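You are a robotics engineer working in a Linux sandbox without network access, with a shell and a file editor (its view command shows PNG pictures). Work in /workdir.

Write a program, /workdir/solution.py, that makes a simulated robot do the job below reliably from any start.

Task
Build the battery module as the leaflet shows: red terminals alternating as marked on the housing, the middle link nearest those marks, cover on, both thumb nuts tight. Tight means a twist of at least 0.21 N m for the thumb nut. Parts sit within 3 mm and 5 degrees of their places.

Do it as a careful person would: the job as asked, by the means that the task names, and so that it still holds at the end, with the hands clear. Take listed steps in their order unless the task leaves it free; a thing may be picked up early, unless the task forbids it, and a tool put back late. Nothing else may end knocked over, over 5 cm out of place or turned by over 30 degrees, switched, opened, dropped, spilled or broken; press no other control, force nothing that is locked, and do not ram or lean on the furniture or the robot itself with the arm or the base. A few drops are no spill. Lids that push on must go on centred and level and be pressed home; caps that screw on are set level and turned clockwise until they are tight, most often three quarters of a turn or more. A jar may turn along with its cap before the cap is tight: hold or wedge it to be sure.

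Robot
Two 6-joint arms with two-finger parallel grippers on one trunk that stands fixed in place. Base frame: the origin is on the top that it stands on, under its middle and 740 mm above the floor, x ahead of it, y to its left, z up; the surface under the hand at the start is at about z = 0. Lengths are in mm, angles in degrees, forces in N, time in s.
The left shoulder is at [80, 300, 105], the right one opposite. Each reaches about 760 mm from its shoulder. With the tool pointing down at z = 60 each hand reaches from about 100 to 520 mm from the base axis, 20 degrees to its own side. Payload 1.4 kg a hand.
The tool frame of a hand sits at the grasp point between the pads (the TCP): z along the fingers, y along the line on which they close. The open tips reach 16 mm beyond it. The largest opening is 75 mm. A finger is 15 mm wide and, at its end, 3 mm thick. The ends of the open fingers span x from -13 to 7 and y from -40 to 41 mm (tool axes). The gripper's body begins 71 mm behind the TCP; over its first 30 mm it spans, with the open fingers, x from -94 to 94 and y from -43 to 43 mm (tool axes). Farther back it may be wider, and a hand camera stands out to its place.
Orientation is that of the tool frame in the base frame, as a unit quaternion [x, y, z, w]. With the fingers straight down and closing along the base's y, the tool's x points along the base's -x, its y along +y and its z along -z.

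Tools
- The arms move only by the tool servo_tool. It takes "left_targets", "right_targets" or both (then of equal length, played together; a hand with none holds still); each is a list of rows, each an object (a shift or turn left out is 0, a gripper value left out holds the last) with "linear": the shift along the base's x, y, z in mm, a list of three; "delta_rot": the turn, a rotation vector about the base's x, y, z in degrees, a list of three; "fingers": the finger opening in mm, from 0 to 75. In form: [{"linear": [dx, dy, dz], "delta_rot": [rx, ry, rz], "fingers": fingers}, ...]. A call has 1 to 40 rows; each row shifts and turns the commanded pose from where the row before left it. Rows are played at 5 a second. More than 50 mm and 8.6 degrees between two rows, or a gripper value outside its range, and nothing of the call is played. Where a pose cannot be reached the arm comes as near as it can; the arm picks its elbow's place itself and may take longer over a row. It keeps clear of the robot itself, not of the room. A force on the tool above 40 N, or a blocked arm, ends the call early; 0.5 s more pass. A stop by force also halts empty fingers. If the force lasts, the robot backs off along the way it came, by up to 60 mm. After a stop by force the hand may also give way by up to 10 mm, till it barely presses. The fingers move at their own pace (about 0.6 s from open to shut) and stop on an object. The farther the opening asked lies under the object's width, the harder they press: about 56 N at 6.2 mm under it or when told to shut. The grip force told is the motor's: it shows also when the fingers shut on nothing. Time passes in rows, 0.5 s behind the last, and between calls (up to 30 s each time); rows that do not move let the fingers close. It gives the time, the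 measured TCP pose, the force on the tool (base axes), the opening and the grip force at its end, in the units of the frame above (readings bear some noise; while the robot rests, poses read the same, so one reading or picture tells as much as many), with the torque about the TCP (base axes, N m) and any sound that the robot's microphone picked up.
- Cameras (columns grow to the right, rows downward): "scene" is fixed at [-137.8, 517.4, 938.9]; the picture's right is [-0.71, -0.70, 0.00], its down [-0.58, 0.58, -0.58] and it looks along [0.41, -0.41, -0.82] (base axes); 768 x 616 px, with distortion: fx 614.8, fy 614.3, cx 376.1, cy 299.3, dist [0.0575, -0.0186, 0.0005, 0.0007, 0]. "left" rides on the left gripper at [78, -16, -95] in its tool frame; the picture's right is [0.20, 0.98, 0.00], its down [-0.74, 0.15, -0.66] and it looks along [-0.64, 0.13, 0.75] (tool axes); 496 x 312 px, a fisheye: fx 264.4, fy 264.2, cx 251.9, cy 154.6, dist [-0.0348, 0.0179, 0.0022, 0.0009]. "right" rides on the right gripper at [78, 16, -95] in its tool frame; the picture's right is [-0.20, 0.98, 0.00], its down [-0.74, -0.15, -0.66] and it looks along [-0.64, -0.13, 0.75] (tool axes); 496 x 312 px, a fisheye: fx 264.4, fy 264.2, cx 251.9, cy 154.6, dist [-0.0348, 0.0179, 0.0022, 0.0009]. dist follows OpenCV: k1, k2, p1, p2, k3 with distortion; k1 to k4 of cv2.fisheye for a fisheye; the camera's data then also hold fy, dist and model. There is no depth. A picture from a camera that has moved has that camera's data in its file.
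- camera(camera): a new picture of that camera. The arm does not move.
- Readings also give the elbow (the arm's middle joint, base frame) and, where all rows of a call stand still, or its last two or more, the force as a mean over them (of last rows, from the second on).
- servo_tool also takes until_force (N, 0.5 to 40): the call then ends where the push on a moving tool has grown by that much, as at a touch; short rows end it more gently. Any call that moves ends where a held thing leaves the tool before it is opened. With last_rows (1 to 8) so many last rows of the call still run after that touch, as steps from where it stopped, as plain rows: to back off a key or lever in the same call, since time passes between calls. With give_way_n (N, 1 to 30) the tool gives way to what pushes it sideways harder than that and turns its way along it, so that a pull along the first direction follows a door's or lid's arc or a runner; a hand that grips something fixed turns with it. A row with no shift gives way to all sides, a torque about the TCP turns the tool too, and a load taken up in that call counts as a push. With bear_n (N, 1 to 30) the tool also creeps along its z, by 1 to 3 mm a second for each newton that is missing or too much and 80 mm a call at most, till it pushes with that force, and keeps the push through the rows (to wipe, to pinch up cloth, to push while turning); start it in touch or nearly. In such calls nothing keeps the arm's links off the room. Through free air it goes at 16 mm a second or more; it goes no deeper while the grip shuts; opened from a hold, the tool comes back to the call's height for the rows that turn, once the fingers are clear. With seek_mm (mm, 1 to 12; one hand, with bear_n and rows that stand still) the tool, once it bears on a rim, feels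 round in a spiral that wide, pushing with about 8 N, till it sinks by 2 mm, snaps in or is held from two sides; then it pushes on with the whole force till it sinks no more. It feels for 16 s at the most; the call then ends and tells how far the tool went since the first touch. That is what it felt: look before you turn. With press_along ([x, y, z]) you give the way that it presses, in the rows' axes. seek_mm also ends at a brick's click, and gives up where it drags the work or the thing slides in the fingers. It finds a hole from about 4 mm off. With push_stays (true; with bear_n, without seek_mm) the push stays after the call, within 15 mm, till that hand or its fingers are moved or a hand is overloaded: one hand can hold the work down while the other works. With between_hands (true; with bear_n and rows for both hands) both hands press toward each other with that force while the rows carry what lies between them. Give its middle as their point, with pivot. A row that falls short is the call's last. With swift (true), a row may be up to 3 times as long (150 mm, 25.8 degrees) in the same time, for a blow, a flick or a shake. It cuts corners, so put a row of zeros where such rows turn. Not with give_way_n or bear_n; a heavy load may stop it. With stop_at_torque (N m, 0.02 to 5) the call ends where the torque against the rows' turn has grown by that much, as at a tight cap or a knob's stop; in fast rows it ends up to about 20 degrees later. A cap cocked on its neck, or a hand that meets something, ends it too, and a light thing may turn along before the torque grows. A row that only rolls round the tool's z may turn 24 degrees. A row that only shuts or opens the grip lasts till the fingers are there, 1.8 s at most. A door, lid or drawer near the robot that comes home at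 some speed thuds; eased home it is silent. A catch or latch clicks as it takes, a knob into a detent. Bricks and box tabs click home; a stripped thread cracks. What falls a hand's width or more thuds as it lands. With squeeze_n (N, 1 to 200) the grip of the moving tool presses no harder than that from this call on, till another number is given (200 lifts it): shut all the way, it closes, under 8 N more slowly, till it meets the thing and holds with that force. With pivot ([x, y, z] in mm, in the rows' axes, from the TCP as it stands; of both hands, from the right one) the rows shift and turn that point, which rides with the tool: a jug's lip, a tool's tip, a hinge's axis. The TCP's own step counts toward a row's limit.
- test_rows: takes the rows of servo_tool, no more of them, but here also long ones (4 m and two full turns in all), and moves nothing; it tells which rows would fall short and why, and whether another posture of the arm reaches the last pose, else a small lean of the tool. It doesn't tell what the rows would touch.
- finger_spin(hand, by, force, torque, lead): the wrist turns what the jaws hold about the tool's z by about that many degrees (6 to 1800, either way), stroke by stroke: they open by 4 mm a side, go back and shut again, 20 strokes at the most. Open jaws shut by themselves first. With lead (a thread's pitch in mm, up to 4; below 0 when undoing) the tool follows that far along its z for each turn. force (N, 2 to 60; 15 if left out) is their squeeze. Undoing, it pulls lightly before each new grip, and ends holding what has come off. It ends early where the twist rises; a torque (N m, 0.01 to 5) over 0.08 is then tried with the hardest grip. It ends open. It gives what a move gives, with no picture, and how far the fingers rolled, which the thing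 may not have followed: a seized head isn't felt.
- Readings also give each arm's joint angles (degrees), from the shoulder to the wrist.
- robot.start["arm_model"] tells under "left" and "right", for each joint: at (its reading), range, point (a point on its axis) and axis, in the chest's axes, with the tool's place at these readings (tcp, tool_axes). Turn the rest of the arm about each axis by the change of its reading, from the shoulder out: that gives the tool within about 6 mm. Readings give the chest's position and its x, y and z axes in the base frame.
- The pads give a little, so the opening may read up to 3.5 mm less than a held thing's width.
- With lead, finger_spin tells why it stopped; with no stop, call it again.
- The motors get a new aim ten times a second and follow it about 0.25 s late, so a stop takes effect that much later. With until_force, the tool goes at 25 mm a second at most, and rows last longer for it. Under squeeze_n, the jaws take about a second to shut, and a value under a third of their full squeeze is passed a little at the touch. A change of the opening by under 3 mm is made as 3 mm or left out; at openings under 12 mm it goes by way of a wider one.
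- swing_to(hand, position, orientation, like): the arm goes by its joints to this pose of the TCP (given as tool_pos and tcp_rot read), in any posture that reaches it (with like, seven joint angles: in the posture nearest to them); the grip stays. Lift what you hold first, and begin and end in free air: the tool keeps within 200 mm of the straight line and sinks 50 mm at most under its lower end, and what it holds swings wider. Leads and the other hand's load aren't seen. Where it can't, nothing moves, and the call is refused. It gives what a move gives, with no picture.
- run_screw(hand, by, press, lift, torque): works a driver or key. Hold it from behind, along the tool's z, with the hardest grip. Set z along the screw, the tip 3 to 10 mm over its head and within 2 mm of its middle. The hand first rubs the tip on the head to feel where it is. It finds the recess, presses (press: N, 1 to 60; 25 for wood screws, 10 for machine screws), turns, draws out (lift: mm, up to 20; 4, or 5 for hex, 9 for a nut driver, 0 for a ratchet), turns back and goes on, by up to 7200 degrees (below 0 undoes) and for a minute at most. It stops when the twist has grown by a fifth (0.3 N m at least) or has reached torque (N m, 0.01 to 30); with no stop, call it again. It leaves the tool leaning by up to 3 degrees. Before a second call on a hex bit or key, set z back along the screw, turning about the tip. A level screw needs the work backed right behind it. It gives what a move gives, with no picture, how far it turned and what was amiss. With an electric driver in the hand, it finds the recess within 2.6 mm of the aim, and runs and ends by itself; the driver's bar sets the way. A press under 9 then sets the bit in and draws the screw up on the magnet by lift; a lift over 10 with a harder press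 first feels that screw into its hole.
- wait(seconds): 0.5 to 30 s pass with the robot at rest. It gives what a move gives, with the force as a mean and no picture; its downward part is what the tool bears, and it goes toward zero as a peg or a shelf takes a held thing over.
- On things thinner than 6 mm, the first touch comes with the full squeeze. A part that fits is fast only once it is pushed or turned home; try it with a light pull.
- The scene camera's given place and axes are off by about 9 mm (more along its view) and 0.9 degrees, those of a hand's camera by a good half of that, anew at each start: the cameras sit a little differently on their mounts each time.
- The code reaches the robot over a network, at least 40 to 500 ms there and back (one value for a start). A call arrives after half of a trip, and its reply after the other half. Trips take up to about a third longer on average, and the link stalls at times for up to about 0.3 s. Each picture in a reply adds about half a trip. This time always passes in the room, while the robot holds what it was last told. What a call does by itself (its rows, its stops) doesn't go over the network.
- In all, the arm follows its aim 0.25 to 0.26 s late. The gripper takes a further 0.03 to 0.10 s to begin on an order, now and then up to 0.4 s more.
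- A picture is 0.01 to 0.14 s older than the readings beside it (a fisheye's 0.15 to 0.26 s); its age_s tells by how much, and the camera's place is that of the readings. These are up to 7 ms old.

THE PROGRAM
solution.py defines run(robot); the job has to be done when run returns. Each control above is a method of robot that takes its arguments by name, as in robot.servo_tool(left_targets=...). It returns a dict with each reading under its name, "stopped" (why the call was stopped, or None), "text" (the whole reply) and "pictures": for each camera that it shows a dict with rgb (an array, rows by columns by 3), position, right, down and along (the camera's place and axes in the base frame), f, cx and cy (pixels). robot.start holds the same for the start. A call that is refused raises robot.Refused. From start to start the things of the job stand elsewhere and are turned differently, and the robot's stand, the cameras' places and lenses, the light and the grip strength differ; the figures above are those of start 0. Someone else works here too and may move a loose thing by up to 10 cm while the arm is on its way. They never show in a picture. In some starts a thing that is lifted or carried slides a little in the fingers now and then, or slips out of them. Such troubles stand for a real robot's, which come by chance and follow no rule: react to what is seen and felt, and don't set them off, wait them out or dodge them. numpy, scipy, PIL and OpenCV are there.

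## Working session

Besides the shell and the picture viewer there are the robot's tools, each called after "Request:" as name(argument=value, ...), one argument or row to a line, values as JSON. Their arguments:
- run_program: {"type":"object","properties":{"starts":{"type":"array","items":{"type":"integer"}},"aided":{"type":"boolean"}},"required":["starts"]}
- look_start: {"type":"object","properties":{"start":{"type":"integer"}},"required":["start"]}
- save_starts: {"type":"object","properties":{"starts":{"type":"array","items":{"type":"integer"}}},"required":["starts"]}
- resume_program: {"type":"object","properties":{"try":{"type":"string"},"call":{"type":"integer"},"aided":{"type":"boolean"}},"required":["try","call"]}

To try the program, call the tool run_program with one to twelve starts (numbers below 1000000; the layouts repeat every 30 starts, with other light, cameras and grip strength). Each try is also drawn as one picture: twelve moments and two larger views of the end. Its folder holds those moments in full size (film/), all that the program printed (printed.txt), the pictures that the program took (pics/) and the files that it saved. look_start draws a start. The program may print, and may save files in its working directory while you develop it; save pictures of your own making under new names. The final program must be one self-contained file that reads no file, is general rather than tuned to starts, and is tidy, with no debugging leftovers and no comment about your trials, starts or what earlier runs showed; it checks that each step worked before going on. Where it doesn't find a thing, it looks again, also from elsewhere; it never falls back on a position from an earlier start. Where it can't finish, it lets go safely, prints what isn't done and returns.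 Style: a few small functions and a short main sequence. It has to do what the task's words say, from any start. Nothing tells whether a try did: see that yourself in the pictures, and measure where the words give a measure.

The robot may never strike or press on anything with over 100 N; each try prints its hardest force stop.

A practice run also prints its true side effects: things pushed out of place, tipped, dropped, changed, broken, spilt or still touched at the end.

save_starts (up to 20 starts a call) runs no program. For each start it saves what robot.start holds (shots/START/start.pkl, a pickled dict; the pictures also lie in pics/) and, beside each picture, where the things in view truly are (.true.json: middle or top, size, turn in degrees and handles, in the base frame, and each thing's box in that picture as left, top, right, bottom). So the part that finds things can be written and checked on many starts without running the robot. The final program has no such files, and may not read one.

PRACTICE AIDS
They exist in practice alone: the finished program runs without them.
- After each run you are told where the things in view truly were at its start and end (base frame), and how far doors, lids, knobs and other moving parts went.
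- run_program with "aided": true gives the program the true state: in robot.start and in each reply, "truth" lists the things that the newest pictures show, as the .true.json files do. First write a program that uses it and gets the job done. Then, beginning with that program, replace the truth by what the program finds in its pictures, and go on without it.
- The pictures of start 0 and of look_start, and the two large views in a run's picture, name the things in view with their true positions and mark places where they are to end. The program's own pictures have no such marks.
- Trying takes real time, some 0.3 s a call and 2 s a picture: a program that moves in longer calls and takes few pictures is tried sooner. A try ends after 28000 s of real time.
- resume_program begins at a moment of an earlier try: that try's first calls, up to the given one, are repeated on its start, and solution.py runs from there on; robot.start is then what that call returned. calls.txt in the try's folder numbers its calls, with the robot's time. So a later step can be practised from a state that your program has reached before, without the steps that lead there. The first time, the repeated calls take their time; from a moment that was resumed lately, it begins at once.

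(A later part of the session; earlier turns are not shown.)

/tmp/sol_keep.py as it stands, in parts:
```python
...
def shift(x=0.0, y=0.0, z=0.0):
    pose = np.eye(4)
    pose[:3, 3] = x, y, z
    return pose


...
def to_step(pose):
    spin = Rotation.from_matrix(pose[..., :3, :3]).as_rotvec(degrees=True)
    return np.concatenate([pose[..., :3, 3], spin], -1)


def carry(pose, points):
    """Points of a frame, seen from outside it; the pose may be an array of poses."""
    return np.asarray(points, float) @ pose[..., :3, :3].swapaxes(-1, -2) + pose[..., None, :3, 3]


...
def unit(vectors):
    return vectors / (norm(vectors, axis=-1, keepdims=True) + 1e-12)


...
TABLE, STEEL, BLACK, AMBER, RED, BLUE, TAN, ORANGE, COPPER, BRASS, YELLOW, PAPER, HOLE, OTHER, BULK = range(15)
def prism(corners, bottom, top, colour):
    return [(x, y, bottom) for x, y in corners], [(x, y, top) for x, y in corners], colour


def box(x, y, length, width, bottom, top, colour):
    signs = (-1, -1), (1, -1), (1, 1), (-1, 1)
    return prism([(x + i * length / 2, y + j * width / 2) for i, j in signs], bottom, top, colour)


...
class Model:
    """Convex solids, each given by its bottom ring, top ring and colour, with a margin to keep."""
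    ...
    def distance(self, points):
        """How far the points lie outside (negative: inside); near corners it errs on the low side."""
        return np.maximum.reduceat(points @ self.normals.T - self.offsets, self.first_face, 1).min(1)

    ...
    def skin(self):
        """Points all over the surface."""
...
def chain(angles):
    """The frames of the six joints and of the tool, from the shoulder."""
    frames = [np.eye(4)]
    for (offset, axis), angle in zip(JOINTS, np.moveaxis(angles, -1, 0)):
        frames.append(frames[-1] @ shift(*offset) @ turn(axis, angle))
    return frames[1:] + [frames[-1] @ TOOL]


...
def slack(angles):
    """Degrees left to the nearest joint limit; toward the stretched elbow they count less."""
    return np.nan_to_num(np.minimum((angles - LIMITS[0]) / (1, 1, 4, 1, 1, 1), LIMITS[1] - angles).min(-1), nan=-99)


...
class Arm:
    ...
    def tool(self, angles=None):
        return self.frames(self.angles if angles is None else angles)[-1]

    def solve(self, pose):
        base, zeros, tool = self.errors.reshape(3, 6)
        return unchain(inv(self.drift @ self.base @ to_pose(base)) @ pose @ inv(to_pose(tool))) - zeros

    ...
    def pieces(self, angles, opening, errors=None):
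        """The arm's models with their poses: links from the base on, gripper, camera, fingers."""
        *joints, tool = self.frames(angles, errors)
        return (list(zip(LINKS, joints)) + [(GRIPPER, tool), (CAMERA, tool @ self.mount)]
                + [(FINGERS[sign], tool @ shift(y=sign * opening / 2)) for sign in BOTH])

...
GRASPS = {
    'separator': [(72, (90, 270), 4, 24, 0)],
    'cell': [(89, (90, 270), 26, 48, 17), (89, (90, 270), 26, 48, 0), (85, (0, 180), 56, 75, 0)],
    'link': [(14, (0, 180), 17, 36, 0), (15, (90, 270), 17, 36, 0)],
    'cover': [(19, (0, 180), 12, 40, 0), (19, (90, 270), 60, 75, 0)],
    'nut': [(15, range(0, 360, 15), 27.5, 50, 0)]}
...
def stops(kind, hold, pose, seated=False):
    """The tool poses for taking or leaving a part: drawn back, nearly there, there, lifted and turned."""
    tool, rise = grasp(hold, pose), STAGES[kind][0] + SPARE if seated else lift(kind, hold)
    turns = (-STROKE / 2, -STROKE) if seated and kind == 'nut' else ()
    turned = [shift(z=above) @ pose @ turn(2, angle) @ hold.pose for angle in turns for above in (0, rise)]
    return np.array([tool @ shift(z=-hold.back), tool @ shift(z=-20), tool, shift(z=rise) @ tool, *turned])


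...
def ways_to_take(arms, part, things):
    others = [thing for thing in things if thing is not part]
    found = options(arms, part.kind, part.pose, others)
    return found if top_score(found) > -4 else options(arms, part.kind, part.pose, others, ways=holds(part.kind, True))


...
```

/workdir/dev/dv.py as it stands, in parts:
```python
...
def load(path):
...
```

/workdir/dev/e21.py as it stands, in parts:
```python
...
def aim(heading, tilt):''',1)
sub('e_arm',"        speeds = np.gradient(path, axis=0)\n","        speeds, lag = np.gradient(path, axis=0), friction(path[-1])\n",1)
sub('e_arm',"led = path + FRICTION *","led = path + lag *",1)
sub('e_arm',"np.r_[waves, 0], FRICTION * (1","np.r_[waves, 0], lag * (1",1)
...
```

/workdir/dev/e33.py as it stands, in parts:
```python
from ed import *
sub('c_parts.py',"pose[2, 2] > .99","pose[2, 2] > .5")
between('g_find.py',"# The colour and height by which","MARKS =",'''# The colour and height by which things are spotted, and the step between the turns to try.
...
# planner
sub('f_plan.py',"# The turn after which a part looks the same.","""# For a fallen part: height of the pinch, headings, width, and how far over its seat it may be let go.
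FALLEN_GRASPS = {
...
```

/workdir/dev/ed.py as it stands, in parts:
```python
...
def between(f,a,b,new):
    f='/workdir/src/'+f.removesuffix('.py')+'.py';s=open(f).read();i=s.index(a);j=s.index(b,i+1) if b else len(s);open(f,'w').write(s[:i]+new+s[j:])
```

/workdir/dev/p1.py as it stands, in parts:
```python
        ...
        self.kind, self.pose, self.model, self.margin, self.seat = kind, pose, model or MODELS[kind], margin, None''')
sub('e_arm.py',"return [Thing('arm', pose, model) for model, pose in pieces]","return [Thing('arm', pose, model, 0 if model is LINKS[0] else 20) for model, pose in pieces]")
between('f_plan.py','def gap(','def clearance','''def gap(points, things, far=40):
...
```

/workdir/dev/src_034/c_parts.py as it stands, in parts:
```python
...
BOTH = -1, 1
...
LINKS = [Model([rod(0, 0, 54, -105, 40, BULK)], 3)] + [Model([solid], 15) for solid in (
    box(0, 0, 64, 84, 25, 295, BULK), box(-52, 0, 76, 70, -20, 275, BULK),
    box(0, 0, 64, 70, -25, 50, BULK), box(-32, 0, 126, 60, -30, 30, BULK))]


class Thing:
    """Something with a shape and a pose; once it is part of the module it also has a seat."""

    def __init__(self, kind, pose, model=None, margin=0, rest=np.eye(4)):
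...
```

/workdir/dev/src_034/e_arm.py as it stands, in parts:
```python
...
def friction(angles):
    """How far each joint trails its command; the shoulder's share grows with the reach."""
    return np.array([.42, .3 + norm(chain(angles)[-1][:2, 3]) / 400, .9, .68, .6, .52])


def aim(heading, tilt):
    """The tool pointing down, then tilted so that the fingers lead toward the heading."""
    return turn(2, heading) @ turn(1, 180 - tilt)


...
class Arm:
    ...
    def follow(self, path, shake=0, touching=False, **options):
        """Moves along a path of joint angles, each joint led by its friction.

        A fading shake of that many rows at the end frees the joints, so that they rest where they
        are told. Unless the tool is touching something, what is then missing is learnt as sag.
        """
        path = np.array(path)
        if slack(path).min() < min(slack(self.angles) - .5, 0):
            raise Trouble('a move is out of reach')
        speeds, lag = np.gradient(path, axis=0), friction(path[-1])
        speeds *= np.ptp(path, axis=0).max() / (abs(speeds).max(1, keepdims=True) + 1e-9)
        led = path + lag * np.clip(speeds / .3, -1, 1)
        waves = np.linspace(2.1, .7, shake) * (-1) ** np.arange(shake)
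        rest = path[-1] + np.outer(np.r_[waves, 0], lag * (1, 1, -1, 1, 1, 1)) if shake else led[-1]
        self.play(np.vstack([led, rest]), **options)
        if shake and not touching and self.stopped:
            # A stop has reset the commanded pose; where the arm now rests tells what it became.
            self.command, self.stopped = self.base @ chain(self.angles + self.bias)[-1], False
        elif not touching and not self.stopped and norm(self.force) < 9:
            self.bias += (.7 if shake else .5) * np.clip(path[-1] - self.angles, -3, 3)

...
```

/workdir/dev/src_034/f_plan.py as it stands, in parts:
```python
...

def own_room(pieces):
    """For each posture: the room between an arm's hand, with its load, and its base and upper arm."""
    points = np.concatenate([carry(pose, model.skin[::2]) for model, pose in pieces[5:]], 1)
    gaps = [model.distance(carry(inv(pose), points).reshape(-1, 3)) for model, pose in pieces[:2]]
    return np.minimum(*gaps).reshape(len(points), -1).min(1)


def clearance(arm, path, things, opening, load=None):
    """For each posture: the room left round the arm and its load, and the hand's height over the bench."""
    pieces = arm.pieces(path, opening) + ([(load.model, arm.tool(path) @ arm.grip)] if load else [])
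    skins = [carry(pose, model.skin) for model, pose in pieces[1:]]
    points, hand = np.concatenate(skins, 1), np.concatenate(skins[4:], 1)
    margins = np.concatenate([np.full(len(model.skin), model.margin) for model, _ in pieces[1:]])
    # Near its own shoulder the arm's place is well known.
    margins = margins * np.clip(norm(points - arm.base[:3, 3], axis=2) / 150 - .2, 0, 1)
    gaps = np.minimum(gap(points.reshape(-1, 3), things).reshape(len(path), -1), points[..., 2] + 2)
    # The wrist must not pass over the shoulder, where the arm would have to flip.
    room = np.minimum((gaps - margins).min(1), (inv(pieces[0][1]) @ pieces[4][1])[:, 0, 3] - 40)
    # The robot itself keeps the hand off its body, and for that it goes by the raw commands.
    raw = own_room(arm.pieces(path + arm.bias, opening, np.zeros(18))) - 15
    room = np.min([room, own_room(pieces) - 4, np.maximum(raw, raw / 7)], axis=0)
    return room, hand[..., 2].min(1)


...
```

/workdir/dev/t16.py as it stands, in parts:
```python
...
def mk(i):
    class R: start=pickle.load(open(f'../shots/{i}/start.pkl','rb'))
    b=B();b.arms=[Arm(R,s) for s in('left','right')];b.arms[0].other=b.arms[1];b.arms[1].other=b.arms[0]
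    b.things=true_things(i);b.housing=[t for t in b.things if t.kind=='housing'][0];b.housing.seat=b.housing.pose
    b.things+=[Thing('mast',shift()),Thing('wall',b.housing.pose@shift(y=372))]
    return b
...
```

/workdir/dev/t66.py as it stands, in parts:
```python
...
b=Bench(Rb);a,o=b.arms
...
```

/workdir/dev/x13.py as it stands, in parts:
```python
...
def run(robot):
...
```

View /workdir/dev/a.png

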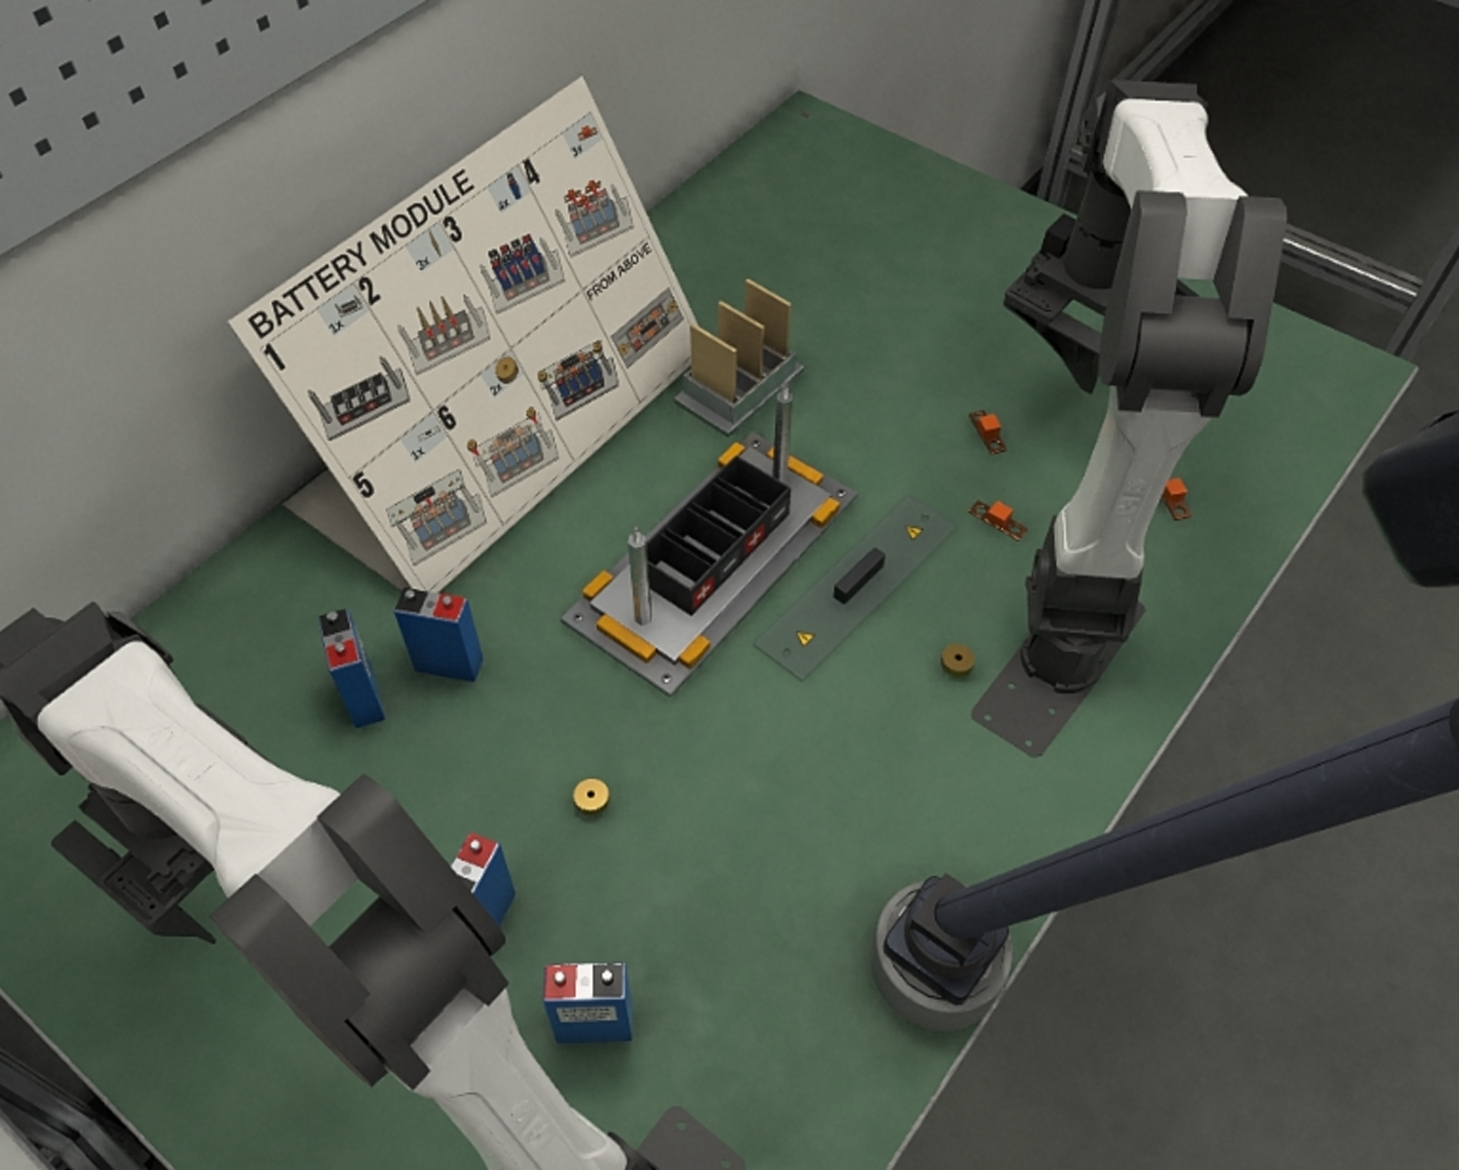

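```bash
cd /workdir/dev; export OMP_NUM_THREADS=1 OPENBLAS_NUM_THREADS=1; cat > t69.py <<'E'
from t66 import *
from scipy.optimize import minimize
from scipy.spatial import ConvexHull
R=np.random.default_rng(0)
T=[s for s in S if s[1] in('own','other') and (not s[3] and R.random()<.3 or s[3] and not s[4])]
pts=[];idx=[];pid=[]
for n,s in enumerate(T):
    pc=a.pieces(s[6],s[7]);c=(60,300 if s[1]=='own' else -300,0)
    for k,(m,p) in zip((0,1,2,3,3),pc[4:]):
        x=carry(p,m.skin)-c;x=x[(abs(x[:,0])<110)&(abs(x[:,1])<150)&(x[:,2]<200)]
        d=np.minimum(norm(np.maximum(abs(x)-(36,100,15),0),axis=1),np.maximum(np.hypot(x[:,0],x[:,1])-45,x[:,2]-130)),
        x=x[np.argsort(d[0])[:40]];x=np.vstack([x,[[500,500,500]]])
        pts.append(x);idx+= [n]*len(x);pid+=[k]*len(x)
X=np.vstack(pts).astype(np.float32);idx=np.array(idx);pid=np.array(pid);first=np.searchsorted(idx,np.arange(len(T)))
B=np.array([s[3] for s in T]);print(len(T),B.sum(),X.shape)
rr=np.hypot(X[:,0],X[:,1]);ax_,ay_,z=abs(X[:,0]),abs(X[:,1]),X[:,2]
def gaps(p):
    ax,ay,h0,by,h,r,top=p[:7];m=np.array(p[7:11],np.float32)
    n=unit(np.array([h-h0,ay-by]))
    d1=np.hypot(np.maximum(ax_-ax,0),np.maximum(np.maximum(np.maximum(ay_-ay,z-h),(ay_-ay)*n[0]+(z-h0)*n[1]),0))
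    d2=np.hypot(np.maximum(rr-r,0),np.maximum(z-top,0))
    return np.minimum.reduceat(np.minimum(d1,d2)-m[pid],first)
def loss(p):
    g=gaps(p);pr=1/(1+np.exp(np.clip(g/2,-30,30)));pr=.01+.98*pr
    return -(np.log(pr[B]).sum()+np.log(1-pr[~B]).sum())
p=np.array([36,100,15,36,70,40,130,15,15,10,15.])
r=minimize(loss,p,method='Powell',options=dict(xtol=.3,ftol=1e-3,maxfev=900));p=r.x;print(p.round(1),r.fun)
g=gaps(p)
for tag in 'own','other':
    t=np.array([s[1]==tag for s in T])
    print(tag,' '.join('%d:%d/%d'%(lo,B[t&(g>=lo)&(g<lo+3)].sum(),(t&(g>=lo)&(g<lo+3)).sum()) for lo in range(-15,40,3)))
for n in np.flatnonzero(B&(g>8))[::4]:
    s=T[n];pc=a.pieces(s[6],s[7]);ob=(o.pieces(s[8],75) if s[1]=='other' else pc)[:2]
    print(s[1],s[9][18:],'%.0f'%g[n],[[int(m2.distance(carry(inv(p2)@p,m.skin)).min()) for m,p in pc[4:]] for m2,p2 in ob],pc[5][1][:3,3].round())
E
time python3 t69.py
```

```text
5087 741 (551820, 3)
[ 27.2 101.5  46.   13.6  73.3  48.4 130.5  -4.4  16.    5.9  11.3] 1231.6404668507487
own -15:5/5 -12:29/32 -9:27/31 -6:75/90 -3:55/84 0:31/79 3:27/84 6:12/111 9:7/106 12:8/108 15:3/124 18:2/128 21:2/133 24:1/97 27:0/102 30:2/82 33:0/56 36:1/47 39:1/43
other -15:2/2 -12:43/47 -9:49/58 -6:103/142 -3:75/128 0:64/166 3:31/191 6:11/184 9:4/193 12:4/189 15:5/210 18:5/232 21:1/196 24:5/219 27:3/193 30:1/198 33:5/133 36:2/108 39:0/90
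own  the robot's body 18 [[127, 116, 19, 129, 122], [141, 115, 22, 117, 110]] [ 71. 115.  20.]
own  the robot's body 24 [[106, 36, 15, 37, 47], [115, 66, -7, 51, 61]] [176. 263. 124.]
own  the robot's body 11 [[93, 53, 2, 38, 33], [103, 54, -19, 49, 47]] [151. 295.  42.]
own  the robot's body 31 [[110, 38, 22, 32, 33], [112, 62, -10, 45, 48]] [153. 346. 124.]
own  the robot's body 10 [[83, 49, 0, 53, 92], [118, 68, -1, 56, 85]] [145. 177.  99.]
own  18 [[81, 43, 45, 29, 43], [113, 55, -5, 36, 43]] [ 96. 211.  95.]
own  14 [[131, 89, 10, 60, 67], [131, 92, 5, 82, 85]] [172. 244.   9.]
own  10 [[117, 44, 35, 12, 12], [107, 52, -11, 30, 30]] [ 72. 226. 128.]
other  the robot's body 19 [[76, 26, 150, 11, 44], [51, 11, 135, -2, 48]] [ 139. -227.   67.]
other  14 [[104, 61, 145, 30, 20], [-2, 0, 139, 13, 11]] [  51. -217.  131.]
other  29 [[89, 54, 207, 46, 41], [13, 42, 205, 60, 33]] [  36. -146.   72.]
other  103 [[135, 85, 174, 75, 136], [0, 49, 153, 48, 99]] [  94. -112.  145.]
other  the robot's body 50 [[130, 90, 229, 79, 76], [49, 62, 225, 73, 51]] [  37. -134.  100.]
other  9 [[79, 55, 185, 32, 114], [63, 65, 176, 40, 115]] [ 108. -144.   42.]
other  37 [[86, 50, 94, 39, 84], [66, 38, 109, 35, 99]] [  91. -181.  106.]
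other  the robot's body 28 [[139, 86, 131, 33, 100], [184, 126, 143, 73, 128]] [  97. -177.  104.]
other  the robot's body 9 [[73, 23, 159, 100, 5], [66, 56, 205, 85, 34]] [  20. -165.   67.]
other  56 [[89, 70, 135, 51, 151], [5, 36, 88, 27, 121]] [ 150. -154.  100.]
other  34 [[73, 60, 176, 39, 136], [5, 26, 75, 16, 98]] [  77. -110.   73.]
other  the robot's body 23 [[114, 95, 191, 69, 147], [49, 57, 147, 38, 140]] [ 133. -136.   66.]
other  84 [[103, 98, 241, 88, 100], [14, 23, 151, 23, 74]] [  69. -109.   58.]
other  the other arm 52 [[96, 71, 112, 52, 151], [9, 34, 60, 33, 122]] [ 166. -162.  120.]
other  the other arm 16 [[58, 24, 69, 22, 88], [1, 12, 50, 19, 79]] [ 157. -214.   81.]
other  44 [[85, 47, 104, 44, 109], [6, 14, 44, 21, 77]] [ 134. -173.  103.]
other  99 [[123, 100, 219, 135, 87], [2, 7, 144, 34, 0]] [  -6. -123.   85.]
other  111 [[99, 109, 161, 107, 174], [16, 43, 68, 49, 101]] [ 121. -100.  103.]
real	0m11.003s
user	0m10.817s
sys	0m0.136s
```

```bash
cd /workdir/dev; export OMP_NUM_THREADS=1 OPENBLAS_NUM_THREADS=1; cat > t70.py <<'E'
from t66 import *
from scipy.optimize import minimize
from scipy.spatial import ConvexHull
R=np.random.default_rng(0)
def upper(s):
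    pc=a.pieces(s[6],s[7]);m2,p2=(o.pieces(s[8],75) if s[1]=='other' else pc)[1]
    return min(m2.distance(carry(inv(p2)@p,m.skin[::2])).min() for m,p in (pc[2:] if s[1]=='other' else pc[5:]))
T=[s for s in S if s[1] in('own','other') and (not s[3] and R.random()<.5 or s[3] and not s[4])]
T=[s for s in T if upper(s)>(12 if s[1]=='own' else 20)]
pts=[];idx=[];pid=[];loc=[]
for n,s in enumerate(T):
    pc=a.pieces(s[6],s[7]);c=(60,300 if s[1]=='own' else -300,0)
    for k,(m,p) in zip((0,1,2,3,3),pc[4:]):
        x=carry(p,m.skin)-c
        d=np.minimum(norm(np.maximum(abs(x)-(30,100,40),0),axis=1),np.maximum(np.hypot(x[:,0],x[:,1])-45,x[:,2]-130))
        j=np.argsort(d)[:60 if k==3 else 25];j=j[d[j]<max(50,d.min()+.01)]
        pts.append(x[j]);idx+=[n]*len(j);pid+=[k]*len(j);l=m.skin[j].copy();l[:,1]=abs(l[:,1]);loc.append(l)
X=np.vstack(pts).astype(np.float32);Lc=np.vstack(loc).astype(np.float32);idx=np.array(idx);pid=np.array(pid);first=np.searchsorted(idx,np.arange(len(T)))
B=np.array([s[3] for s in T]);print(len(T),B.sum(),X.shape)
rr=np.hypot(X[:,0],X[:,1]);ax_,ay_,z=abs(X[:,0]),abs(X[:,1]),X[:,2]
isF=(pid==3)*1.;isG=(pid==1)*1.
def gaps(p,full=False):
    ax,ay,h0,by,h,r,top=p[:7];m=np.array(p[7:11],np.float32)[pid]
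    if len(p)>11: m=m+isF*(Lc@p[11:14]/50)+isG*((Lc-(-42,0,-80))@p[14:17]/50)
    n=unit(np.array([h-h0,ay-by]))
    d1=np.hypot(np.maximum(ax_-ax,0),np.maximum(np.maximum(np.maximum(ay_-ay,z-h),(ay_-ay)*n[0]+(z-h0)*n[1]),0))
    d2=np.hypot(np.maximum(rr-r,0),np.maximum(z-top,0))
    d=np.minimum(d1,d2)-m
    if full: return d,d1<d2
    return np.minimum.reduceat(d,first)
def loss(p):
    g=gaps(p);pr=1/(1+np.exp(np.clip(g/1.5,-30,30)));pr=.004+.99*pr
    return -(np.log(pr[B]).sum()+np.log(1-pr[~B]).sum())
def rep(p):
    g=gaps(p);print(p.round(1),loss(p))
    for tag in 'own','other':
        t=np.array([s[1]==tag for s in T])
        print(tag,' '.join('%d:%d/%d'%(lo,B[t&(g>=lo)&(g<lo+3)].sum(),(t&(g>=lo)&(g<lo+3)).sum()) for lo in range(-15,30,3)))
p=np.array([30,100,40,20,73,45,130,5,15,8,12.])
for k in range(2):
    p=minimize(loss,p,method='Powell',options=dict(xtol=.1,ftol=1e-4,maxfev=2500)).x;rep(p)
    if k==0: p=np.r_[p,np.zeros(6)]
d,tent=gaps(p,True);g=gaps(p)
for n in np.flatnonzero(B&(g>4))[::3]:
    j=np.flatnonzero(idx==n);j=j[d[j].argmin()];print(T[n][1],T[n][9][18:],'%.0f'%g[n],pid[j],tent[j],X[j].round(),Lc[j].round(),a.tool(T[n][6])[:3,3].round())
E
time python3 t70.py
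```

```text
6492 514 (288765, 3)
[  12.3   81.7   33.8 -172.3   80.1   30.7  116.8   -6.8    2.9   22.4
   29.7] 759.1884334876726
own -15:11/11 -12:13/15 -9:44/45 -6:41/51 -3:52/82 0:33/90 3:22/122 6:8/122 9:3/120 12:0/138 15:0/148 18:1/174 21:0/212 24:0/161 27:0/151
other -15:8/8 -12:22/24 -9:36/41 -6:51/68 -3:66/100 0:44/159 3:15/184 6:3/200 9:2/228 12:0/258 15:1/225 18:2/277 21:1/278 24:3/280 27:3/258
[  12.8   82.9   35.1 -201.4   89.2   32.5  117.9   -6.8    2.9   20.9
   29.4    1.5   -7.9   -3.1    0.     0.     0. ] 736.97544310914
own -15:6/6 -12:19/19 -9:45/48 -6:43/53 -3:45/81 0:44/95 3:18/130 6:5/126 9:3/114 12:0/129 15:0/158 18:1/194 21:0/193 24:0/174 27:0/151
other -15:6/6 -12:20/22 -9:38/43 -6:53/64 -3:68/105 0:43/146 3:14/179 6:3/204 9:2/215 12:0/259 15:2/251 18:1/245 21:1/282 24:3/277 27:3/269
own  the robot's body 19 2 False [-12. -71. 115.] [ 15.  15. -26.] [ 71. 115.  20.]
own  the robot's body 7 2 False [ 60.   3. 106.] [ 15.  15. -26.] [239. 285.  16.]
own  the robot's body 6 3 False [ 51. -41. 117.] [-71.  27. -60.] [104. 148. 101.]
own  the robot's body 11 2 False [ 58.  28. 107.] [ 15.  15. -26.] [237. 420. 106.]
own  6 3 False [ 37.  56. 106.] [  6.  27. -68.] [153. 380.  49.]
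own  5 2 False [ 46. -36.  97.] [-15.  15. -26.] [159. 129.  58.]
own  5 3 True [-28.  98.  62.] [ 0.  3. 14.] [ 15. 414.  75.]
own  the robot's body 6 3 False [ 65.  11. 107.] [-71.  27. -68.] [188. 249.  44.]
other  90 3 False [-42. 110. 197.] [-59.  21. -45.] [ -36. -164.  125.]
other  32 3 True [-26. 138.  85.] [-6.  3. 14.] [  13. -146.   93.]
other  6 3 True [ 35. 110.  57.] [-24.   6.  -6.] [ 109. -165.   36.]
other  22 3 True [-21. 132.  70.] [-45.  27. -68.] [  98. -101.   16.]
other  the robot's body 5 3 True [37. 85. 59.] [6. 4. 9.] [ 131. -192.   69.]
other  the robot's body 40 3 True [-47. 144.  59.] [-43.   2. -27.] [  42. -115.   20.]
other  the robot's body 27 3 False [ 13.  87. 107.] [-6.  3. 14.] [  97. -177.  104.]
other  the robot's body 7 3 True [-27. 115.  56.] [-6.  0. 14.] [  68. -166.   63.]
other  the robot's body 24 3 False [ 13.  84. 121.] [ 6.  3. 14.] [  81. -174.  126.]
other  4 3 True [41. 78. 53.] [  6.  27. -51.] [ 172. -202.   17.]
other  the robot's body 28 3 True [  0. 139.  19.] [-6.  3. 14.] [  98. -141.   23.]
other  the robot's body 47 3 True [ 39. 153.  55.] [-37.  11. -21.] [ 122. -120.   16.]
other  the robot's body 5 3 True [ 32. 110.  54.] [-33.  16. -33.] [ 135. -187.   14.]
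real	0m31.747s
user	0m31.361s
sys	0m0.153s
```

```bash
cd /workdir/dev; export OMP_NUM_THREADS=1 OPENBLAS_NUM_THREADS=1; cat > t71.py <<'E'
from t66 import *
from scipy.optimize import least_squares,minimize
R=np.random.default_rng(0)
T=[s for s in S if (not s[3] and R.random()<.6 or s[3] and not s[4])]
Q=np.array([s[6] for s in T]);W=np.array([s[7] for s in T]);QO=np.array([s[8] for s in T]);B=np.array([s[3] for s in T]);tag=np.array([s[1] for s in T])
Fa=[a.base@f for f in chain(Q)];Fo=[o.base@f for f in chain(QO)]
print(len(T),B.sum())
def seg(p1,q1,p2,q2):
    d1=q1-p1;d2=q2-p2;r=p1-p2;dot=lambda u,v:(u*v).sum(-1)
    A=dot(d1,d1)+1e-6;E=dot(d2,d2)+1e-6;F=dot(d2,r);C=dot(d1,r);b=dot(d1,d2)
    s=np.clip((b*F-C*E)/(A*E-b*b+1e-6),0,1);t=np.clip((b*s+F)/E,0,1);s=np.clip((b*t-C)/A,0,1)
    return norm(r+s[...,None]*d1-t[...,None]*d2,axis=-1)
C0=dict(plate=(0,-82,33,0,82,33,40),l1=(10,0,-30,20,0,10,42),up=(0,0,0,0,0,264,42),mast=(0,0,0,0,0,20,48),pole=(0,0,50,-200,0,650,25),
 fin=(0,3,5,-45,12,-55,28),gr=(-75,0,-80,-10,0,-80,30),gr2=(-44,-30,-80,-44,30,-80,30),mot=(-44,0,-100,-44,0,-160,32),cam=(70,-16,-95,88,-16,-118,22),l4=(-70,0,0,10,0,0,32),fore=(-55,0,0,-55,0,245,40))
keys=list(C0);p0=np.array([C0[k] for k in keys],float).ravel()
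def put(F,c,y=0,sy=1):
    e=c[:6].reshape(2,3)*(1,sy,1)
    return [F[...,:3,:3]@e[i]+F[...,:3,3]+(0 if np.isscalar(y) else F[...,:3,1]*y[:,None]) for i in(0,1)]+[c[6]]
I=np.eye(4);own=tag=='own';oth=tag=='other';ms=tag=='mast'
def parts(p):
    c=dict(zip(keys,p.reshape(-1,7)))
    H=dict(f1=put(Fa[-1],c['fin'],W/2),f2=put(Fa[-1],c['fin'],-W/2,-1),gr=put(Fa[-1],c['gr']),gr2=put(Fa[-1],c['gr2']),mot=put(Fa[-1],c['mot']),cam=put(Fa[-1],c['cam']),l4=put(Fa[4],c['l4']),fore=put(Fa[2],c['fore']))
    Bs=np.where(own[:,None,None],shift(60,300,0),shift(60,-300,0));w=lambda k:np.where(own[:,None,None],Fa[k],Fo[k])
    O=dict(plate=put(Bs,c['plate']),l1=put(w(0),c['l1']),up=put(w(1),c['up']),mast=put(I,c['mast']),pole=put(I,c['pole']))
    return H,O
def dist(H,O,h,k):
    d=seg(H[h][0],H[h][1],O[k][0],O[k][1])-H[h][2]-O[k][2]
    return np.where(own,999,d) if h=='fore' or h=='l4' and k=='up' else d
def table(p):
    H,O=parts(p);return {(h,k):dist(H,O,h,k) for h in H for k in O}
def lg(p):
    t=table(p);names=list(t);M=np.array([t[n] for n in names]);g=M.min(0);who=M.argmin(0)
    s=1/(1+np.exp(np.clip(g/SC,-30,30)));pr=.003+.994*s
    L=-(np.log(pr[B]).sum()+np.log(1-pr[~B]).sum());dg=np.where(B,-1/pr,1/(1-pr))*.994*(-s*(1-s)/SC)
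    G=np.zeros(len(p))
    for i in range(len(p)):
        q=p.copy();q[i]+=.05;H,O=parts(q);key=keys[i//7]
        for j,(h,k) in enumerate(names):
            if key in(h,k) or key=='fin' and h in('f1','f2'):
                m=(who==j)&(abs(dg)>1e-4)
                if m.any():
                    sub=lambda x:x[m] if np.ndim(x)==2 else x
                    G[i]+=(dg[m]*(seg(*map(sub,H[h][:2]),*map(sub,O[k][:2]))-H[h][2]-O[k][2]-g[m])).sum()/.05
    return L+((p-p0)**2).sum()/2/15**2,G+(p-p0)/15**2
p=p0.copy()
for SC in 4,2,1:
    r=minimize(lg,p,jac=True,method='L-BFGS-B',options=dict(maxiter=60));p=r.x;print(SC,r.fun)
t=table(p);names=list(t);M=np.array([t[n] for n in names]);g=M.min(0);who=M.argmin(0)
for k,c in zip(keys,p.reshape(-1,7)): print(k,c.round())
for tg in 'own','other','mast':
    t=tag==tg;print(tg,' '.join('%d:%d/%d'%(lo,B[t&(g>=lo)&(g<lo+2)].sum(),(t&(g>=lo)&(g<lo+2)).sum()) for lo in range(-10,20,2)),'far',B[t&(g>20)].sum())
print(collections.Counter(names[j] for j in who[B&(g<3)]).most_common())
pickle.dump((keys,p),open('caps.pkl','wb'))
E
time python3 t71.py
```

```text
11312 818
4 1252.9856372766164
2 1256.0097438373878
1 1478.9311004664362
plate [  6. -83.  36.   7.  80.  38.  31.]
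l1 [12. 18. -3. 14. -1.  7. 39.]
up [  7.  -4.  -7.  -6.  25. 266.  36.]
mast [-19.   5.   2.  -5.   6.  51.  50.]
pole [  18.   -0.   56. -208.   15.  647.   16.]
fin [ -1.  -3.  -1. -76.  15. -70.  17.]
gr [-77.  10. -72.  -1.  34. -65.  20.]
gr2 [ -5. -25. -57. -33.  27. -91.  25.]
mot [ -38.   -8. -100.  -40.   -6. -159.   32.]
cam [  71.  -13. -106.   89.  -19. -114.   15.]
l4 [-55.  14. -16.   0. -23.  21.  39.]
fore [-56.  -0.  -0. -55.   5. 259.  40.]
own -10:30/31 -8:40/45 -6:39/40 -4:39/54 -2:46/88 0:22/98 2:18/96 4:7/93 6:6/122 8:2/125 10:5/115 12:0/122 14:1/145 16:0/157 18:0/151 far 0
other -10:29/31 -8:33/37 -6:59/71 -4:65/84 -2:63/110 0:51/135 2:19/141 4:27/211 6:17/217 8:4/201 10:4/250 12:7/283 14:7/284 16:3/262 18:3/299 far 0
mast -10:1/1 -8:5/6 -6:5/5 -4:3/3 -2:10/22 0:9/23 2:3/35 4:3/40 6:3/34 8:1/44 10:2/50 12:1/46 14:3/55 16:2/60 18:1/57 far 24
[(('f2', 'plate'), 160), (('f1', 'plate'), 143), (('cam', 'plate'), 54), (('cam', 'up'), 49), (('gr2', 'plate'), 47), (('cam', 'mast'), 25), (('f1', 'up'), 24), (('l4', 'up'), 24), (('f2', 'up'), 22), (('gr2', 'up'), 16), (('cam', 'pole'), 15), (('gr', 'plate'), 14), (('f2', 'mast'), 14), (('gr', 'up'), 12), (('fore', 'pole'), 10), (('f2', 'l1'), 9), (('f1', 'mast'), 5), (('cam', 'l1'), 4), (('gr2', 'mast'), 4), (('l4', 'pole'), 2), (('gr', 'pole'), 2), (('fore', 'mast'), 2), (('mot', 'up'), 1), (('gr2', 'l1'), 1), (('f1', 'pole'), 1), (('f2', 'pole'), 1), (('f1', 'l1'), 1)]
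real	3m57.952s
user	3m55.840s
sys	0m0.116s
```

```bash
cd /workdir/dev; export OMP_NUM_THREADS=1 OPENBLAS_NUM_THREADS=1; cat t16.py | head -40; cat > e37.py <<'E'
from ed import *
sub('c_parts.py',"""    box(0, 0, 64, 70, -25, 50, BULK), box(-32, 0, 126, 60, -30, 30, BULK))]
""","""    box(0, 0, 64, 70, -25, 50, BULK), box(-32, 0, 126, 60, -30, 30, BULK))]
# The space round an arm's foot plate that the robot keeps its hands out of.
OVAL = np.array([(35, 92), (22, 105), (-22, 105), (-35, 92), (-35, -92), (-22, -105), (22, -105), (35, -92)])
FOOT = Model([prism(OVAL, -105, -61, BULK),
              (prism(OVAL, -61, 0, BULK)[0], prism(OVAL * (.63, .88), 0, -48, BULK)[1], BULK)])
""")
sub('e_arm.py',"""    return np.array([.42, .3 + norm(chain(angles)[-1][:2, 3]) / 400, .9, .68, .6, .52])
""","""    return np.array([.42, .3 + norm(chain(angles)[-1][:2, 3]) / 400, .9, .68, .6, .52])


def tremor(angles):
    \"\"\"The widest swing of the shake that frees the joints.\"\"\"
    return friction(angles) * (2.1, 2.1, -2.1, 2.1, 2.1, 2.1)
""")
sub('e_arm.py',"""        speeds, lag = np.gradient(path, axis=0), friction(path[-1])
""","""        speeds = np.gradient(path, axis=0)
""")
sub('e_arm.py',"""        led = path + lag * np.clip(speeds / .3, -1, 1)
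        waves = np.linspace(2.1, .7, shake) * (-1) ** np.arange(shake)
        rest = path[-1] + np.outer(np.r_[waves, 0], lag * (1, 1, -1, 1, 1, 1)) if shake else led[-1]
""","""        led = path + friction(path[-1]) * np.clip(speeds / .3, -1, 1)
        waves = np.linspace(1, 1 / 3, shake) * (-1) ** np.arange(shake)
        rest = path[-1] + np.outer(np.r_[waves, 0], tremor(path[-1])) if shake else led[-1]
""")
between('f_plan.py','def own_room(','def clearance(','''def own_room(pieces, others=()):
    """For each posture: the room between an arm's hand, with its load, and its base, its upper arm or the others."""
    points = np.concatenate([carry(pose, model.skin[::2]) for model, pose in pieces[5:]], 1)
    gaps = [model.distance(carry(inv(pose), points).reshape(-1, 3)) for model, pose in [*pieces[:2], *others]]
    return np.min(gaps, axis=0).reshape(len(points), -1).min(1)


def leeway(arm, path, opening):
    """For each posture: how far the commands, shake included, are from where the robot would halt a hand."""
    own, other = arm.drift @ arm.base, arm.drift @ arm.other.base
    commands = np.vstack([path + arm.bias + sign * tremor(path[-1]) for sign in BOTH])
    rooms = own_room(arm.pieces(commands, opening, np.zeros(18)), [(FOOT, own), (FOOT, other), (LINKS[0], other)])
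    return rooms.reshape(2, -1).min(0) - 6


''')
sub('f_plan.py',"""    # The robot itself keeps the hand off its body, and for that it goes by the raw commands.
    raw = own_room(arm.pieces(path + arm.bias, opening, np.zeros(18))) - 15
""","""    raw = leeway(arm, path, opening) - 7
""")
E
python3 e37.py; cat > t72.py <<'E'
from t66 import *
R=np.random.default_rng(0)
T=[s for s in S if s[1]!='mast' and (not s[3] and R.random()<.5 or s[3] and not s[4])]
g=[]
for s in T:
    g.append(own_room(a.pieces(s[6][None],s[7],np.zeros(18)),[(FOOT,a.base),(FOOT,o.base),(LINKS[0],o.base)])[0]-6)
g=np.array(g);B=np.array([s[3] for s in T]);tag=np.array([s[1] for s in T])
for tg in 'own','other':
    t=tag==tg;print(tg,' '.join('%d:%d/%d'%(lo,B[t&(g>=lo)&(g<lo+3)].sum(),(t&(g>=lo)&(g<lo+3)).sum()) for lo in range(-30,30,3)),'far',B[t&(g>30)].sum())
P=pickle.load(open('/tmp/post.pkl','rb'));A={x.side:x for x in b.arms}
def J(q,sign):
    j=np.delete(q,2)-np.array([0,0,0,0,90,0]);j[[0,4,5]]*=-sign;return j
print([(run[4:],k,int(leeway(A[s],J(q,A[s].sign)[None],w)[0])) for run,k,s,why,q,w,qo,wo,t in P if why in('body','other') and run>'025'])
E
python3 t72.py
```

```text
from dv import *
class B:
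    def loose(s,kind): return [t for t in s.things if t.kind==kind and t.seat is None]
    def besides(s,*t): return [x for x in s.things if x not in t]
    def module(s): return [x for x in s.things if x.seat is not None]
def mk(i):
    class R: start=pickle.load(open(f'../shots/{i}/start.pkl','rb'))
    b=B();b.arms=[Arm(R,s) for s in('left','right')];b.arms[0].other=b.arms[1];b.arms[1].other=b.arms[0]
    b.things=true_things(i);b.housing=[t for t in b.things if t.kind=='housing'][0];b.housing.seat=b.housing.pose
    b.things+=[Thing('mast',shift()),Thing('wall',b.housing.pose@shift(y=372))]
    return b
def why(b,t,n=4):
    res=[]
    for arm in b.arms:
        for h in holds(t.kind):
            if h.drop: continue
            p=arm.solve(stops(h,t.pose,min(STAGES[t.kind][0],40)));f=slack(p).min()
            if f>0:
                rs=[(clearance(arm,p,[o],h.opening)[0],o.kind) for o in b.besides(t)+arm.other.body()[:1]]
                r,k=min(rs,key=lambda x:x[0].min())
                res.append((round(float(r.min()),1),arm.side,h.key,round(float(f),1),k,int(r.argmin())))
    return sorted(res,reverse=True)[:n]
if __name__=='__main__':
  for i in range(30):
    b=mk(i)
    for t in b.things:
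        if t.kind in GRASPS:
            o=options(b.arms,t.kind,t.pose,b.besides(t))
            s=max([x[0] for x in o.values()],default=-99)
            if s<-6: print(i,t.kind,to_step(t.pose)[[0,1,5]],'H',to_step(inv(b.housing.pose)@t.pose)[[0,1,5]],round(s),why(b,t),flush=True)
own -30:0/0 -27:2/2 -24:2/4 -21:4/5 -18:13/15 -15:12/22 -12:21/33 -9:47/67 -6:59/121 -3:65/195 0:44/190 3:17/210 6:7/232 9:0/247 12:1/255 15:0/232 18:0/201 21:0/189 24:0/140 27:0/108 far 0
other -30:0/0 -27:1/1 -24:3/3 -21:2/4 -18:7/7 -15:9/10 -12:20/28 -9:46/62 -6:89/141 -3:105/263 0:55/348 3:36/439 6:13/434 9:5/449 12:4/426 15:6/402 18:1/412 21:2/365 24:3/277 27:5/281 far 35
[('start110', 380, 175), ('start110', 382, 173), ('start112', 349, 240), ('start112', 352, 239), ('start99', 335, 4), ('start99', 338, 1), ('start47', 540, 0), ('start47', 544, -3), ('start47', 548, 11), ('start47', 552, 7), ('start0', 85, -5), ('start0', 89, -6), ('start0', 94, -5), ('start39', 341, 5), ('start39', 344, 0), ('start39', 370, -1), ('start39', 373, -4), ('start39', 385, 0), ('start39', 386, 53), ('start51', 266, 1), ('start51', 278, 3), ('start54', 614, 0), ('start54', 621, -12), ('start54', 624, -18), ('start54', 629, -12), ('start54', 632, -17), ('start54', 637, 0), ('start54', 646, -16), ('start54', 647, 100), ('start54', 656, 4), ('start54', 661, 4), ('start54', 668, 2), ('start54', 686, -6), ('start54', 690, -7), ('start54', 691, 65), ('start54', 695, -9), ('start54', 696, 71), ('start54', 697, 71), ('start54', 698, 60), ('start54', 701, -9), ('start54', 702, 161), ('start54', 705, -9), ('start54', 711, -4), ('start54', 714, -5), ('start54', 715, -6), ('start54', 721, 5), ('start54', 728, 8), ('start54', 732, 1), ('start54', 736, -6), ('start54', 740, -10), ('start58', 483, -11), ('start58', 486, -14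), ('start58', 493, -13), ('start58', 494, 71), ('start58', 497, -17), ('start62', 278, 10), ('start62', 282, 2)]
```

```bash
cd /workdir/dev; export OMP_NUM_THREADS=1 OPENBLAS_NUM_THREADS=1; cat > t73.py <<'E'
from t16 import *
for i in map(int,sys.argv[1:]) if sys.argv[1:] else range(30):
    b=mk(i)
    for t in b.things:
        d=min(norm((t.pose-a.base)[:2,3]) for a in b.arms)
        if t.kind in GRASPS and d<150:
            o=ways_to_take(b.arms,t,b.things)
            top=sorted(((s,a.side[0],h) for (a,k),(s,h) in o.items()),key=lambda x:-x[0])
            out=[]
            for side in 'lr':
                x=[x for x in top if x[1]==side][:1]
                for s,_,h in x:
                    a=b.arms['lr'.index(side)];p=a.solve(stops(t.kind,h,t.pose))
                    out.append('%s %.1f %s b%d sk%d/%d lee %.0f sl %.0f'%(side,s,h.key,h.back,h.skew,h.lean,leeway(a,p,h.opening).min(),slack(p).min()))
            if not top or top[0][0]<-3.5: print(i,t.kind,to_step(t.pose)[[0,1,5]].round(),'d%d'%d,' | '.join(out),flush=True)
E
time python3 t73.py
```

```text
2 link [ 155. -299.  -75.] d95 r -11.2 (14, 0, -22) b30 sk0/12 lee 10 sl 15
8 cell [167. 313. -33.] d107 l -7.1 (89, 90, -2) b30 sk0/0 lee 10 sl 4
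9 link [ 145. -226.  -50.] d112 l -7.3 (15, 90, 42) b60 sk0/0 lee 8 sl 8 | r -8.7 (14, 0, 2) b60 sk0/0 lee 4 sl 11
11 link [ 167. -254.  125.] d116 l -9.8 (14, 0, 34) b60 sk0/0 lee 4 sl 8 | r -3.9 (14, 0, -2) b60 sk0/0 lee 9 sl 13
17 link [ 145. -199.  -14.] d132 l -7.3 (14, 0, 10) b60 sk0/12 lee 8 sl 9 | r -4.3 (14, 0, 10) b60 sk0/0 lee 8 sl 16
21 link [  63. -163. -150.] d137 l -14.8 (15, 90, 30) b60 sk-36/0 lee 4 sl 17 | r -20.0 (15, 90, -22) b30 sk-36/0 lee 4 sl 16
22 cell [165. 362. -90.] d121 l -6.6 (85, 180, -6) b30 sk0/0 lee 11 sl 5
24 nut [ 129. -237.   20.] d93 l -22.3 (15, 0, -34) b30 sk0/0 lee 1 sl 8 | r -12.3 (15, 0, -14) b30 sk0/0 lee 4 sl 18
29 link [141. 235.  25.] d103 l -6.8 (14, 0, -10) b60 sk-12/0 lee 10 sl 13 | r -14.8 (15, 90, 46) b60 sk0/-12 lee 4 sl 11
real	0m52.986s
user	0m51.739s
sys	0m0.268s
```

```bash
cd /workdir/dev; export OMP_NUM_THREADS=1 OPENBLAS_NUM_THREADS=1; cat > t74.py <<'E'
import pickle,glob,numpy as np,collections
C=collections.defaultdict(list)
for d in sorted(glob.glob('/workdir/runs/03[4]*/log.pkl')+glob.glob('/workdir/runs/029*/log.pkl')):
    L=pickle.load(open(d,'rb'))
    for k,(n,kw,r) in enumerate(L):
        if n!='servo_tool': continue
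        s='left' if 'left_targets' in kw else 'right';f=kw[s+'_targets'][0].get('fingers')
        if f in(27,36,14,22,37.5,66,70):
            C[f].append(round(r[s+'_grip_width']-f,1))
            if f==27:
                p=next(x[2] for x in L[k-1::-1] if s+'_tool_pos' in x[2])
                C['move'].append(int(np.linalg.norm(np.subtract(r[s+'_tool_pos'],p[s+'_tool_pos'])[:2])+.5))
for f,v in C.items(): print(f,sorted(collections.Counter(v).items()))
E
python3 t74.py; grep -n "MOVE\|MISHAP\|stop" ../runs/034_start51/notes.txt | tail -22 | cut -c1-200;  grep -n "MOVE\|MISHAP\|stop" ../runs/034_start38/notes.txt | tail -12 | cut -c1-200
```

```text
14 [(-0.1, 6), (0.0, 33), (0.1, 24), (0.2, 9)]
36 [(-2.1, 2), (-1.8, 1), (-1.7, 1), (-0.5, 3), (-0.4, 32), (-0.3, 42), (-0.2, 37), (-0.1, 11), (0.0, 11), (0.1, 10), (0.2, 6), (0.3, 3)]
66 [(-0.5, 3), (-0.4, 13), (-0.3, 3), (-0.2, 22), (-0.1, 4)]
27 [(-1.7, 1), (-1.5, 1), (-1.3, 2), (-1.2, 8), (-1.1, 7), (-1.0, 3), (-0.9, 4), (-0.8, 2), (-0.7, 3), (-0.6, 2), (-0.4, 2), (-0.2, 1), (-0.1, 7), (0.0, 14), (0.1, 5), (0.2, 5), (0.3, 3), (0.4, 1)]
move [(0, 55), (1, 16)]
70 [(0.3, 5), (0.4, 9), (0.5, 3), (0.6, 3), (0.7, 1)]
37.5 [(-0.5, 3), (-0.4, 9), (-0.3, 3), (-0.2, 1), (-0.1, 4), (0.0, 3), (0.1, 2), (0.2, 2), (0.3, 7), (0.4, 8), (0.5, 7), (0.6, 2), (0.7, 1)]
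22 [(0.3, 2), (0.4, 3)]
75:[25 c52 r273] MOVE separator right (72,90,42) 60 0 0 0 -8.39 [431.7 -125.1 8 0 0 -69.8] [367 118.6 16 0 0 -90.1]
98:[49 c158 r388] MOVE separator left (72,90,42) 60 0 0 0 -8.36 [397.6 -44.8 8 0 0 -70 ] [367.1 195.2 16 0 0 -90.1]
124:[76 c242 r476] MOVE separator right (72,90,54) 60 0 0 0 -13.12 [415.2 -86.4 8 0 0 -70.1] [367 156.9 16 0 0 -90.1]
150:[102 c319 r574] MOVE cell left (89,90,30) 60 0 0 17 -7.11 [369.2 358 0 0 0 -95.6] [367 137.7 16 0 0 -90.1]
180:[131 c409 r666] MOVE cell left (89,270,30) 60 0 0 17 -7.54 [278.9 488.9 0 0 0 105 ] [366.9 99.4 16 0 0 89.9]
207:[157 c481 r741] MOVE cell left (89,270,26) 60 0 0 17 -8.34 [458.6 277.8 0 0 0 150.8] [367.1 176 16 0 0 89.9]
234:[182 c550 r812] MOVE cell left (89,90,26) 60 0 0 17 -9.84 [203.9 462.4 0 0 0 27.7] [367.2 214.3 16 0 0 -90.1]
261:[207 c620 r882] MOVE link left (15,90,18) 60 0 0 0 -6.64 [251.3 -72.3 0 0 0 81.8] [383.1 195.1 114 0 0 89.9]
284:[232 c704 r982] MOVE link left (15,90,26) 60 0 0 0 -6.46 [224.4 -146.3 0 0 0 59.8] [383 118.5 114 0 0 89.9]
307:[257 c783 r1086] MOVE link left (14,0,34) 60 0 0 0 -8.66 [53.7 -156.9 0 0 0 -150.1] [351 156.9 114 0 0 -90.1]
319:[266 c821 r1126] MISHAP a move fell short
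321:[271 c835 r1145] MOVE link left (14,0,30) 60 0 0 0 -12.45 [55.1 -157 0 0 0 -149.9] [351 156.9 114 0 0 -90.1]
344:[278 c860 r1169] MISHAP a move fell short
346:[283 c876 r1203] MOVE link left (14,0,46) 60 0 0 0 -13.76 [55.5 -157.5 0 0 0 -149.7] [351 156.9 114 0 0 -90.1]
392:[314 c976 r1344] MOVE cover left (19,90,22) 60 0 0 0 -3.35 [199.8 238.7 0 0 0 103.3] [367 156.9 132.5 0 0 89.9]
415:[339 c1062 r1454] MOVE nut left (15,0,26) 60 0 0 0 -5.30 [185.2 31.9 0 0 0 0 ] [367.2 259.4 137.5 0 0 89.9]
534:[492 c1501 r2012] MOVE nut left (15,0,34) 60 0 0 0 -7.16 [253.8 63.8 0 0 0 0 ] [366.8 54.4 137.5 0 0 59.9]
539:[501 c1541 r2045] MISHAP stopped in row 4 (left hand): the force on the tool passed its limit at 40 N (the readings are from after the stop); the commanded pose is now the measured one
541:[506 c1553 r2061] MOVE nut right (15,0,38) 60 0 0 0 -8.63 [255.2 62.6 0 0 0 0 ] [366.8 54.4 137.5 0 0 29.9]
434:[384 c1248 r1550] MISHAP stopped in row 8 (left hand): the held thing left the tool; the commanded pose is now the measured one
444:[394 c1273 r1571] MOVE nut left (15,0,26) 60 0 0 0 -5.87 [479.7 380.7 0 0 0 0 ] [364.9 256.3 137.5 0 0 16.6]
556:[541 c1700 r2051] MOVE nut left (10.50,0,-45) 60 0 0 0 -3.68 [224 11.1 14.1 -105.2 36.5 105.2] [247.4 426.9 4.9 -12.4 15 78.5]
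571:[545 c1717 r2067] MISHAP the nut stands otherwise than it seemed
573:[549 c1730 r2078] MOVE nut right (10.50,0,-45) 60 0 0 0 -3.31 [234.8 9.3 14.1 -124.2 6.4 124.2] [245.2 -256 4.9 10.5 15.9 -66.4]
587:[553 c1752 r2098] MISHAP the nut stands otherwise than it seemed
589:[560 c1770 r2111] MOVE nut left (10.50,0,-48) 60 0 0 0 -4.00 [230.5 11.9 14.1 -106.6 34.7 106.6] [402.1 467.6 4.9 -14.3 14 90.5]
606:[569 c1801 r2136] MISHAP stopped in row 4 (left hand): the force on the tool passed its limit at 40 N (the readings are from after the stop); the commanded pose is now the measured one
608:[574 c1813 r2145] MOVE nut left (10.50,0,-57) 60 0 0 0 -6.69 [232.5 4.9 14.1 -106.9 34.3 106.9] [227.7 413.5 4.9 -12.2 15.1 77 ]
636:[599 c1892 r2232] MOVE nut left (15,0,38) 60 0 0 0 -9.10 [227.1 414.2 0 0 0 0 ] [370.6 51.3 137.5 0 0 31.6]
719:[702 c2220 r2591] stop stopped in row 5 (left hand): the torque grew by the amount asked; the commanded pose is now the measured one
777:[770 c2359 r2802] stop stopped in row 7 (left hand): the torque grew by the amount asked; the commanded pose is now the measured one
```

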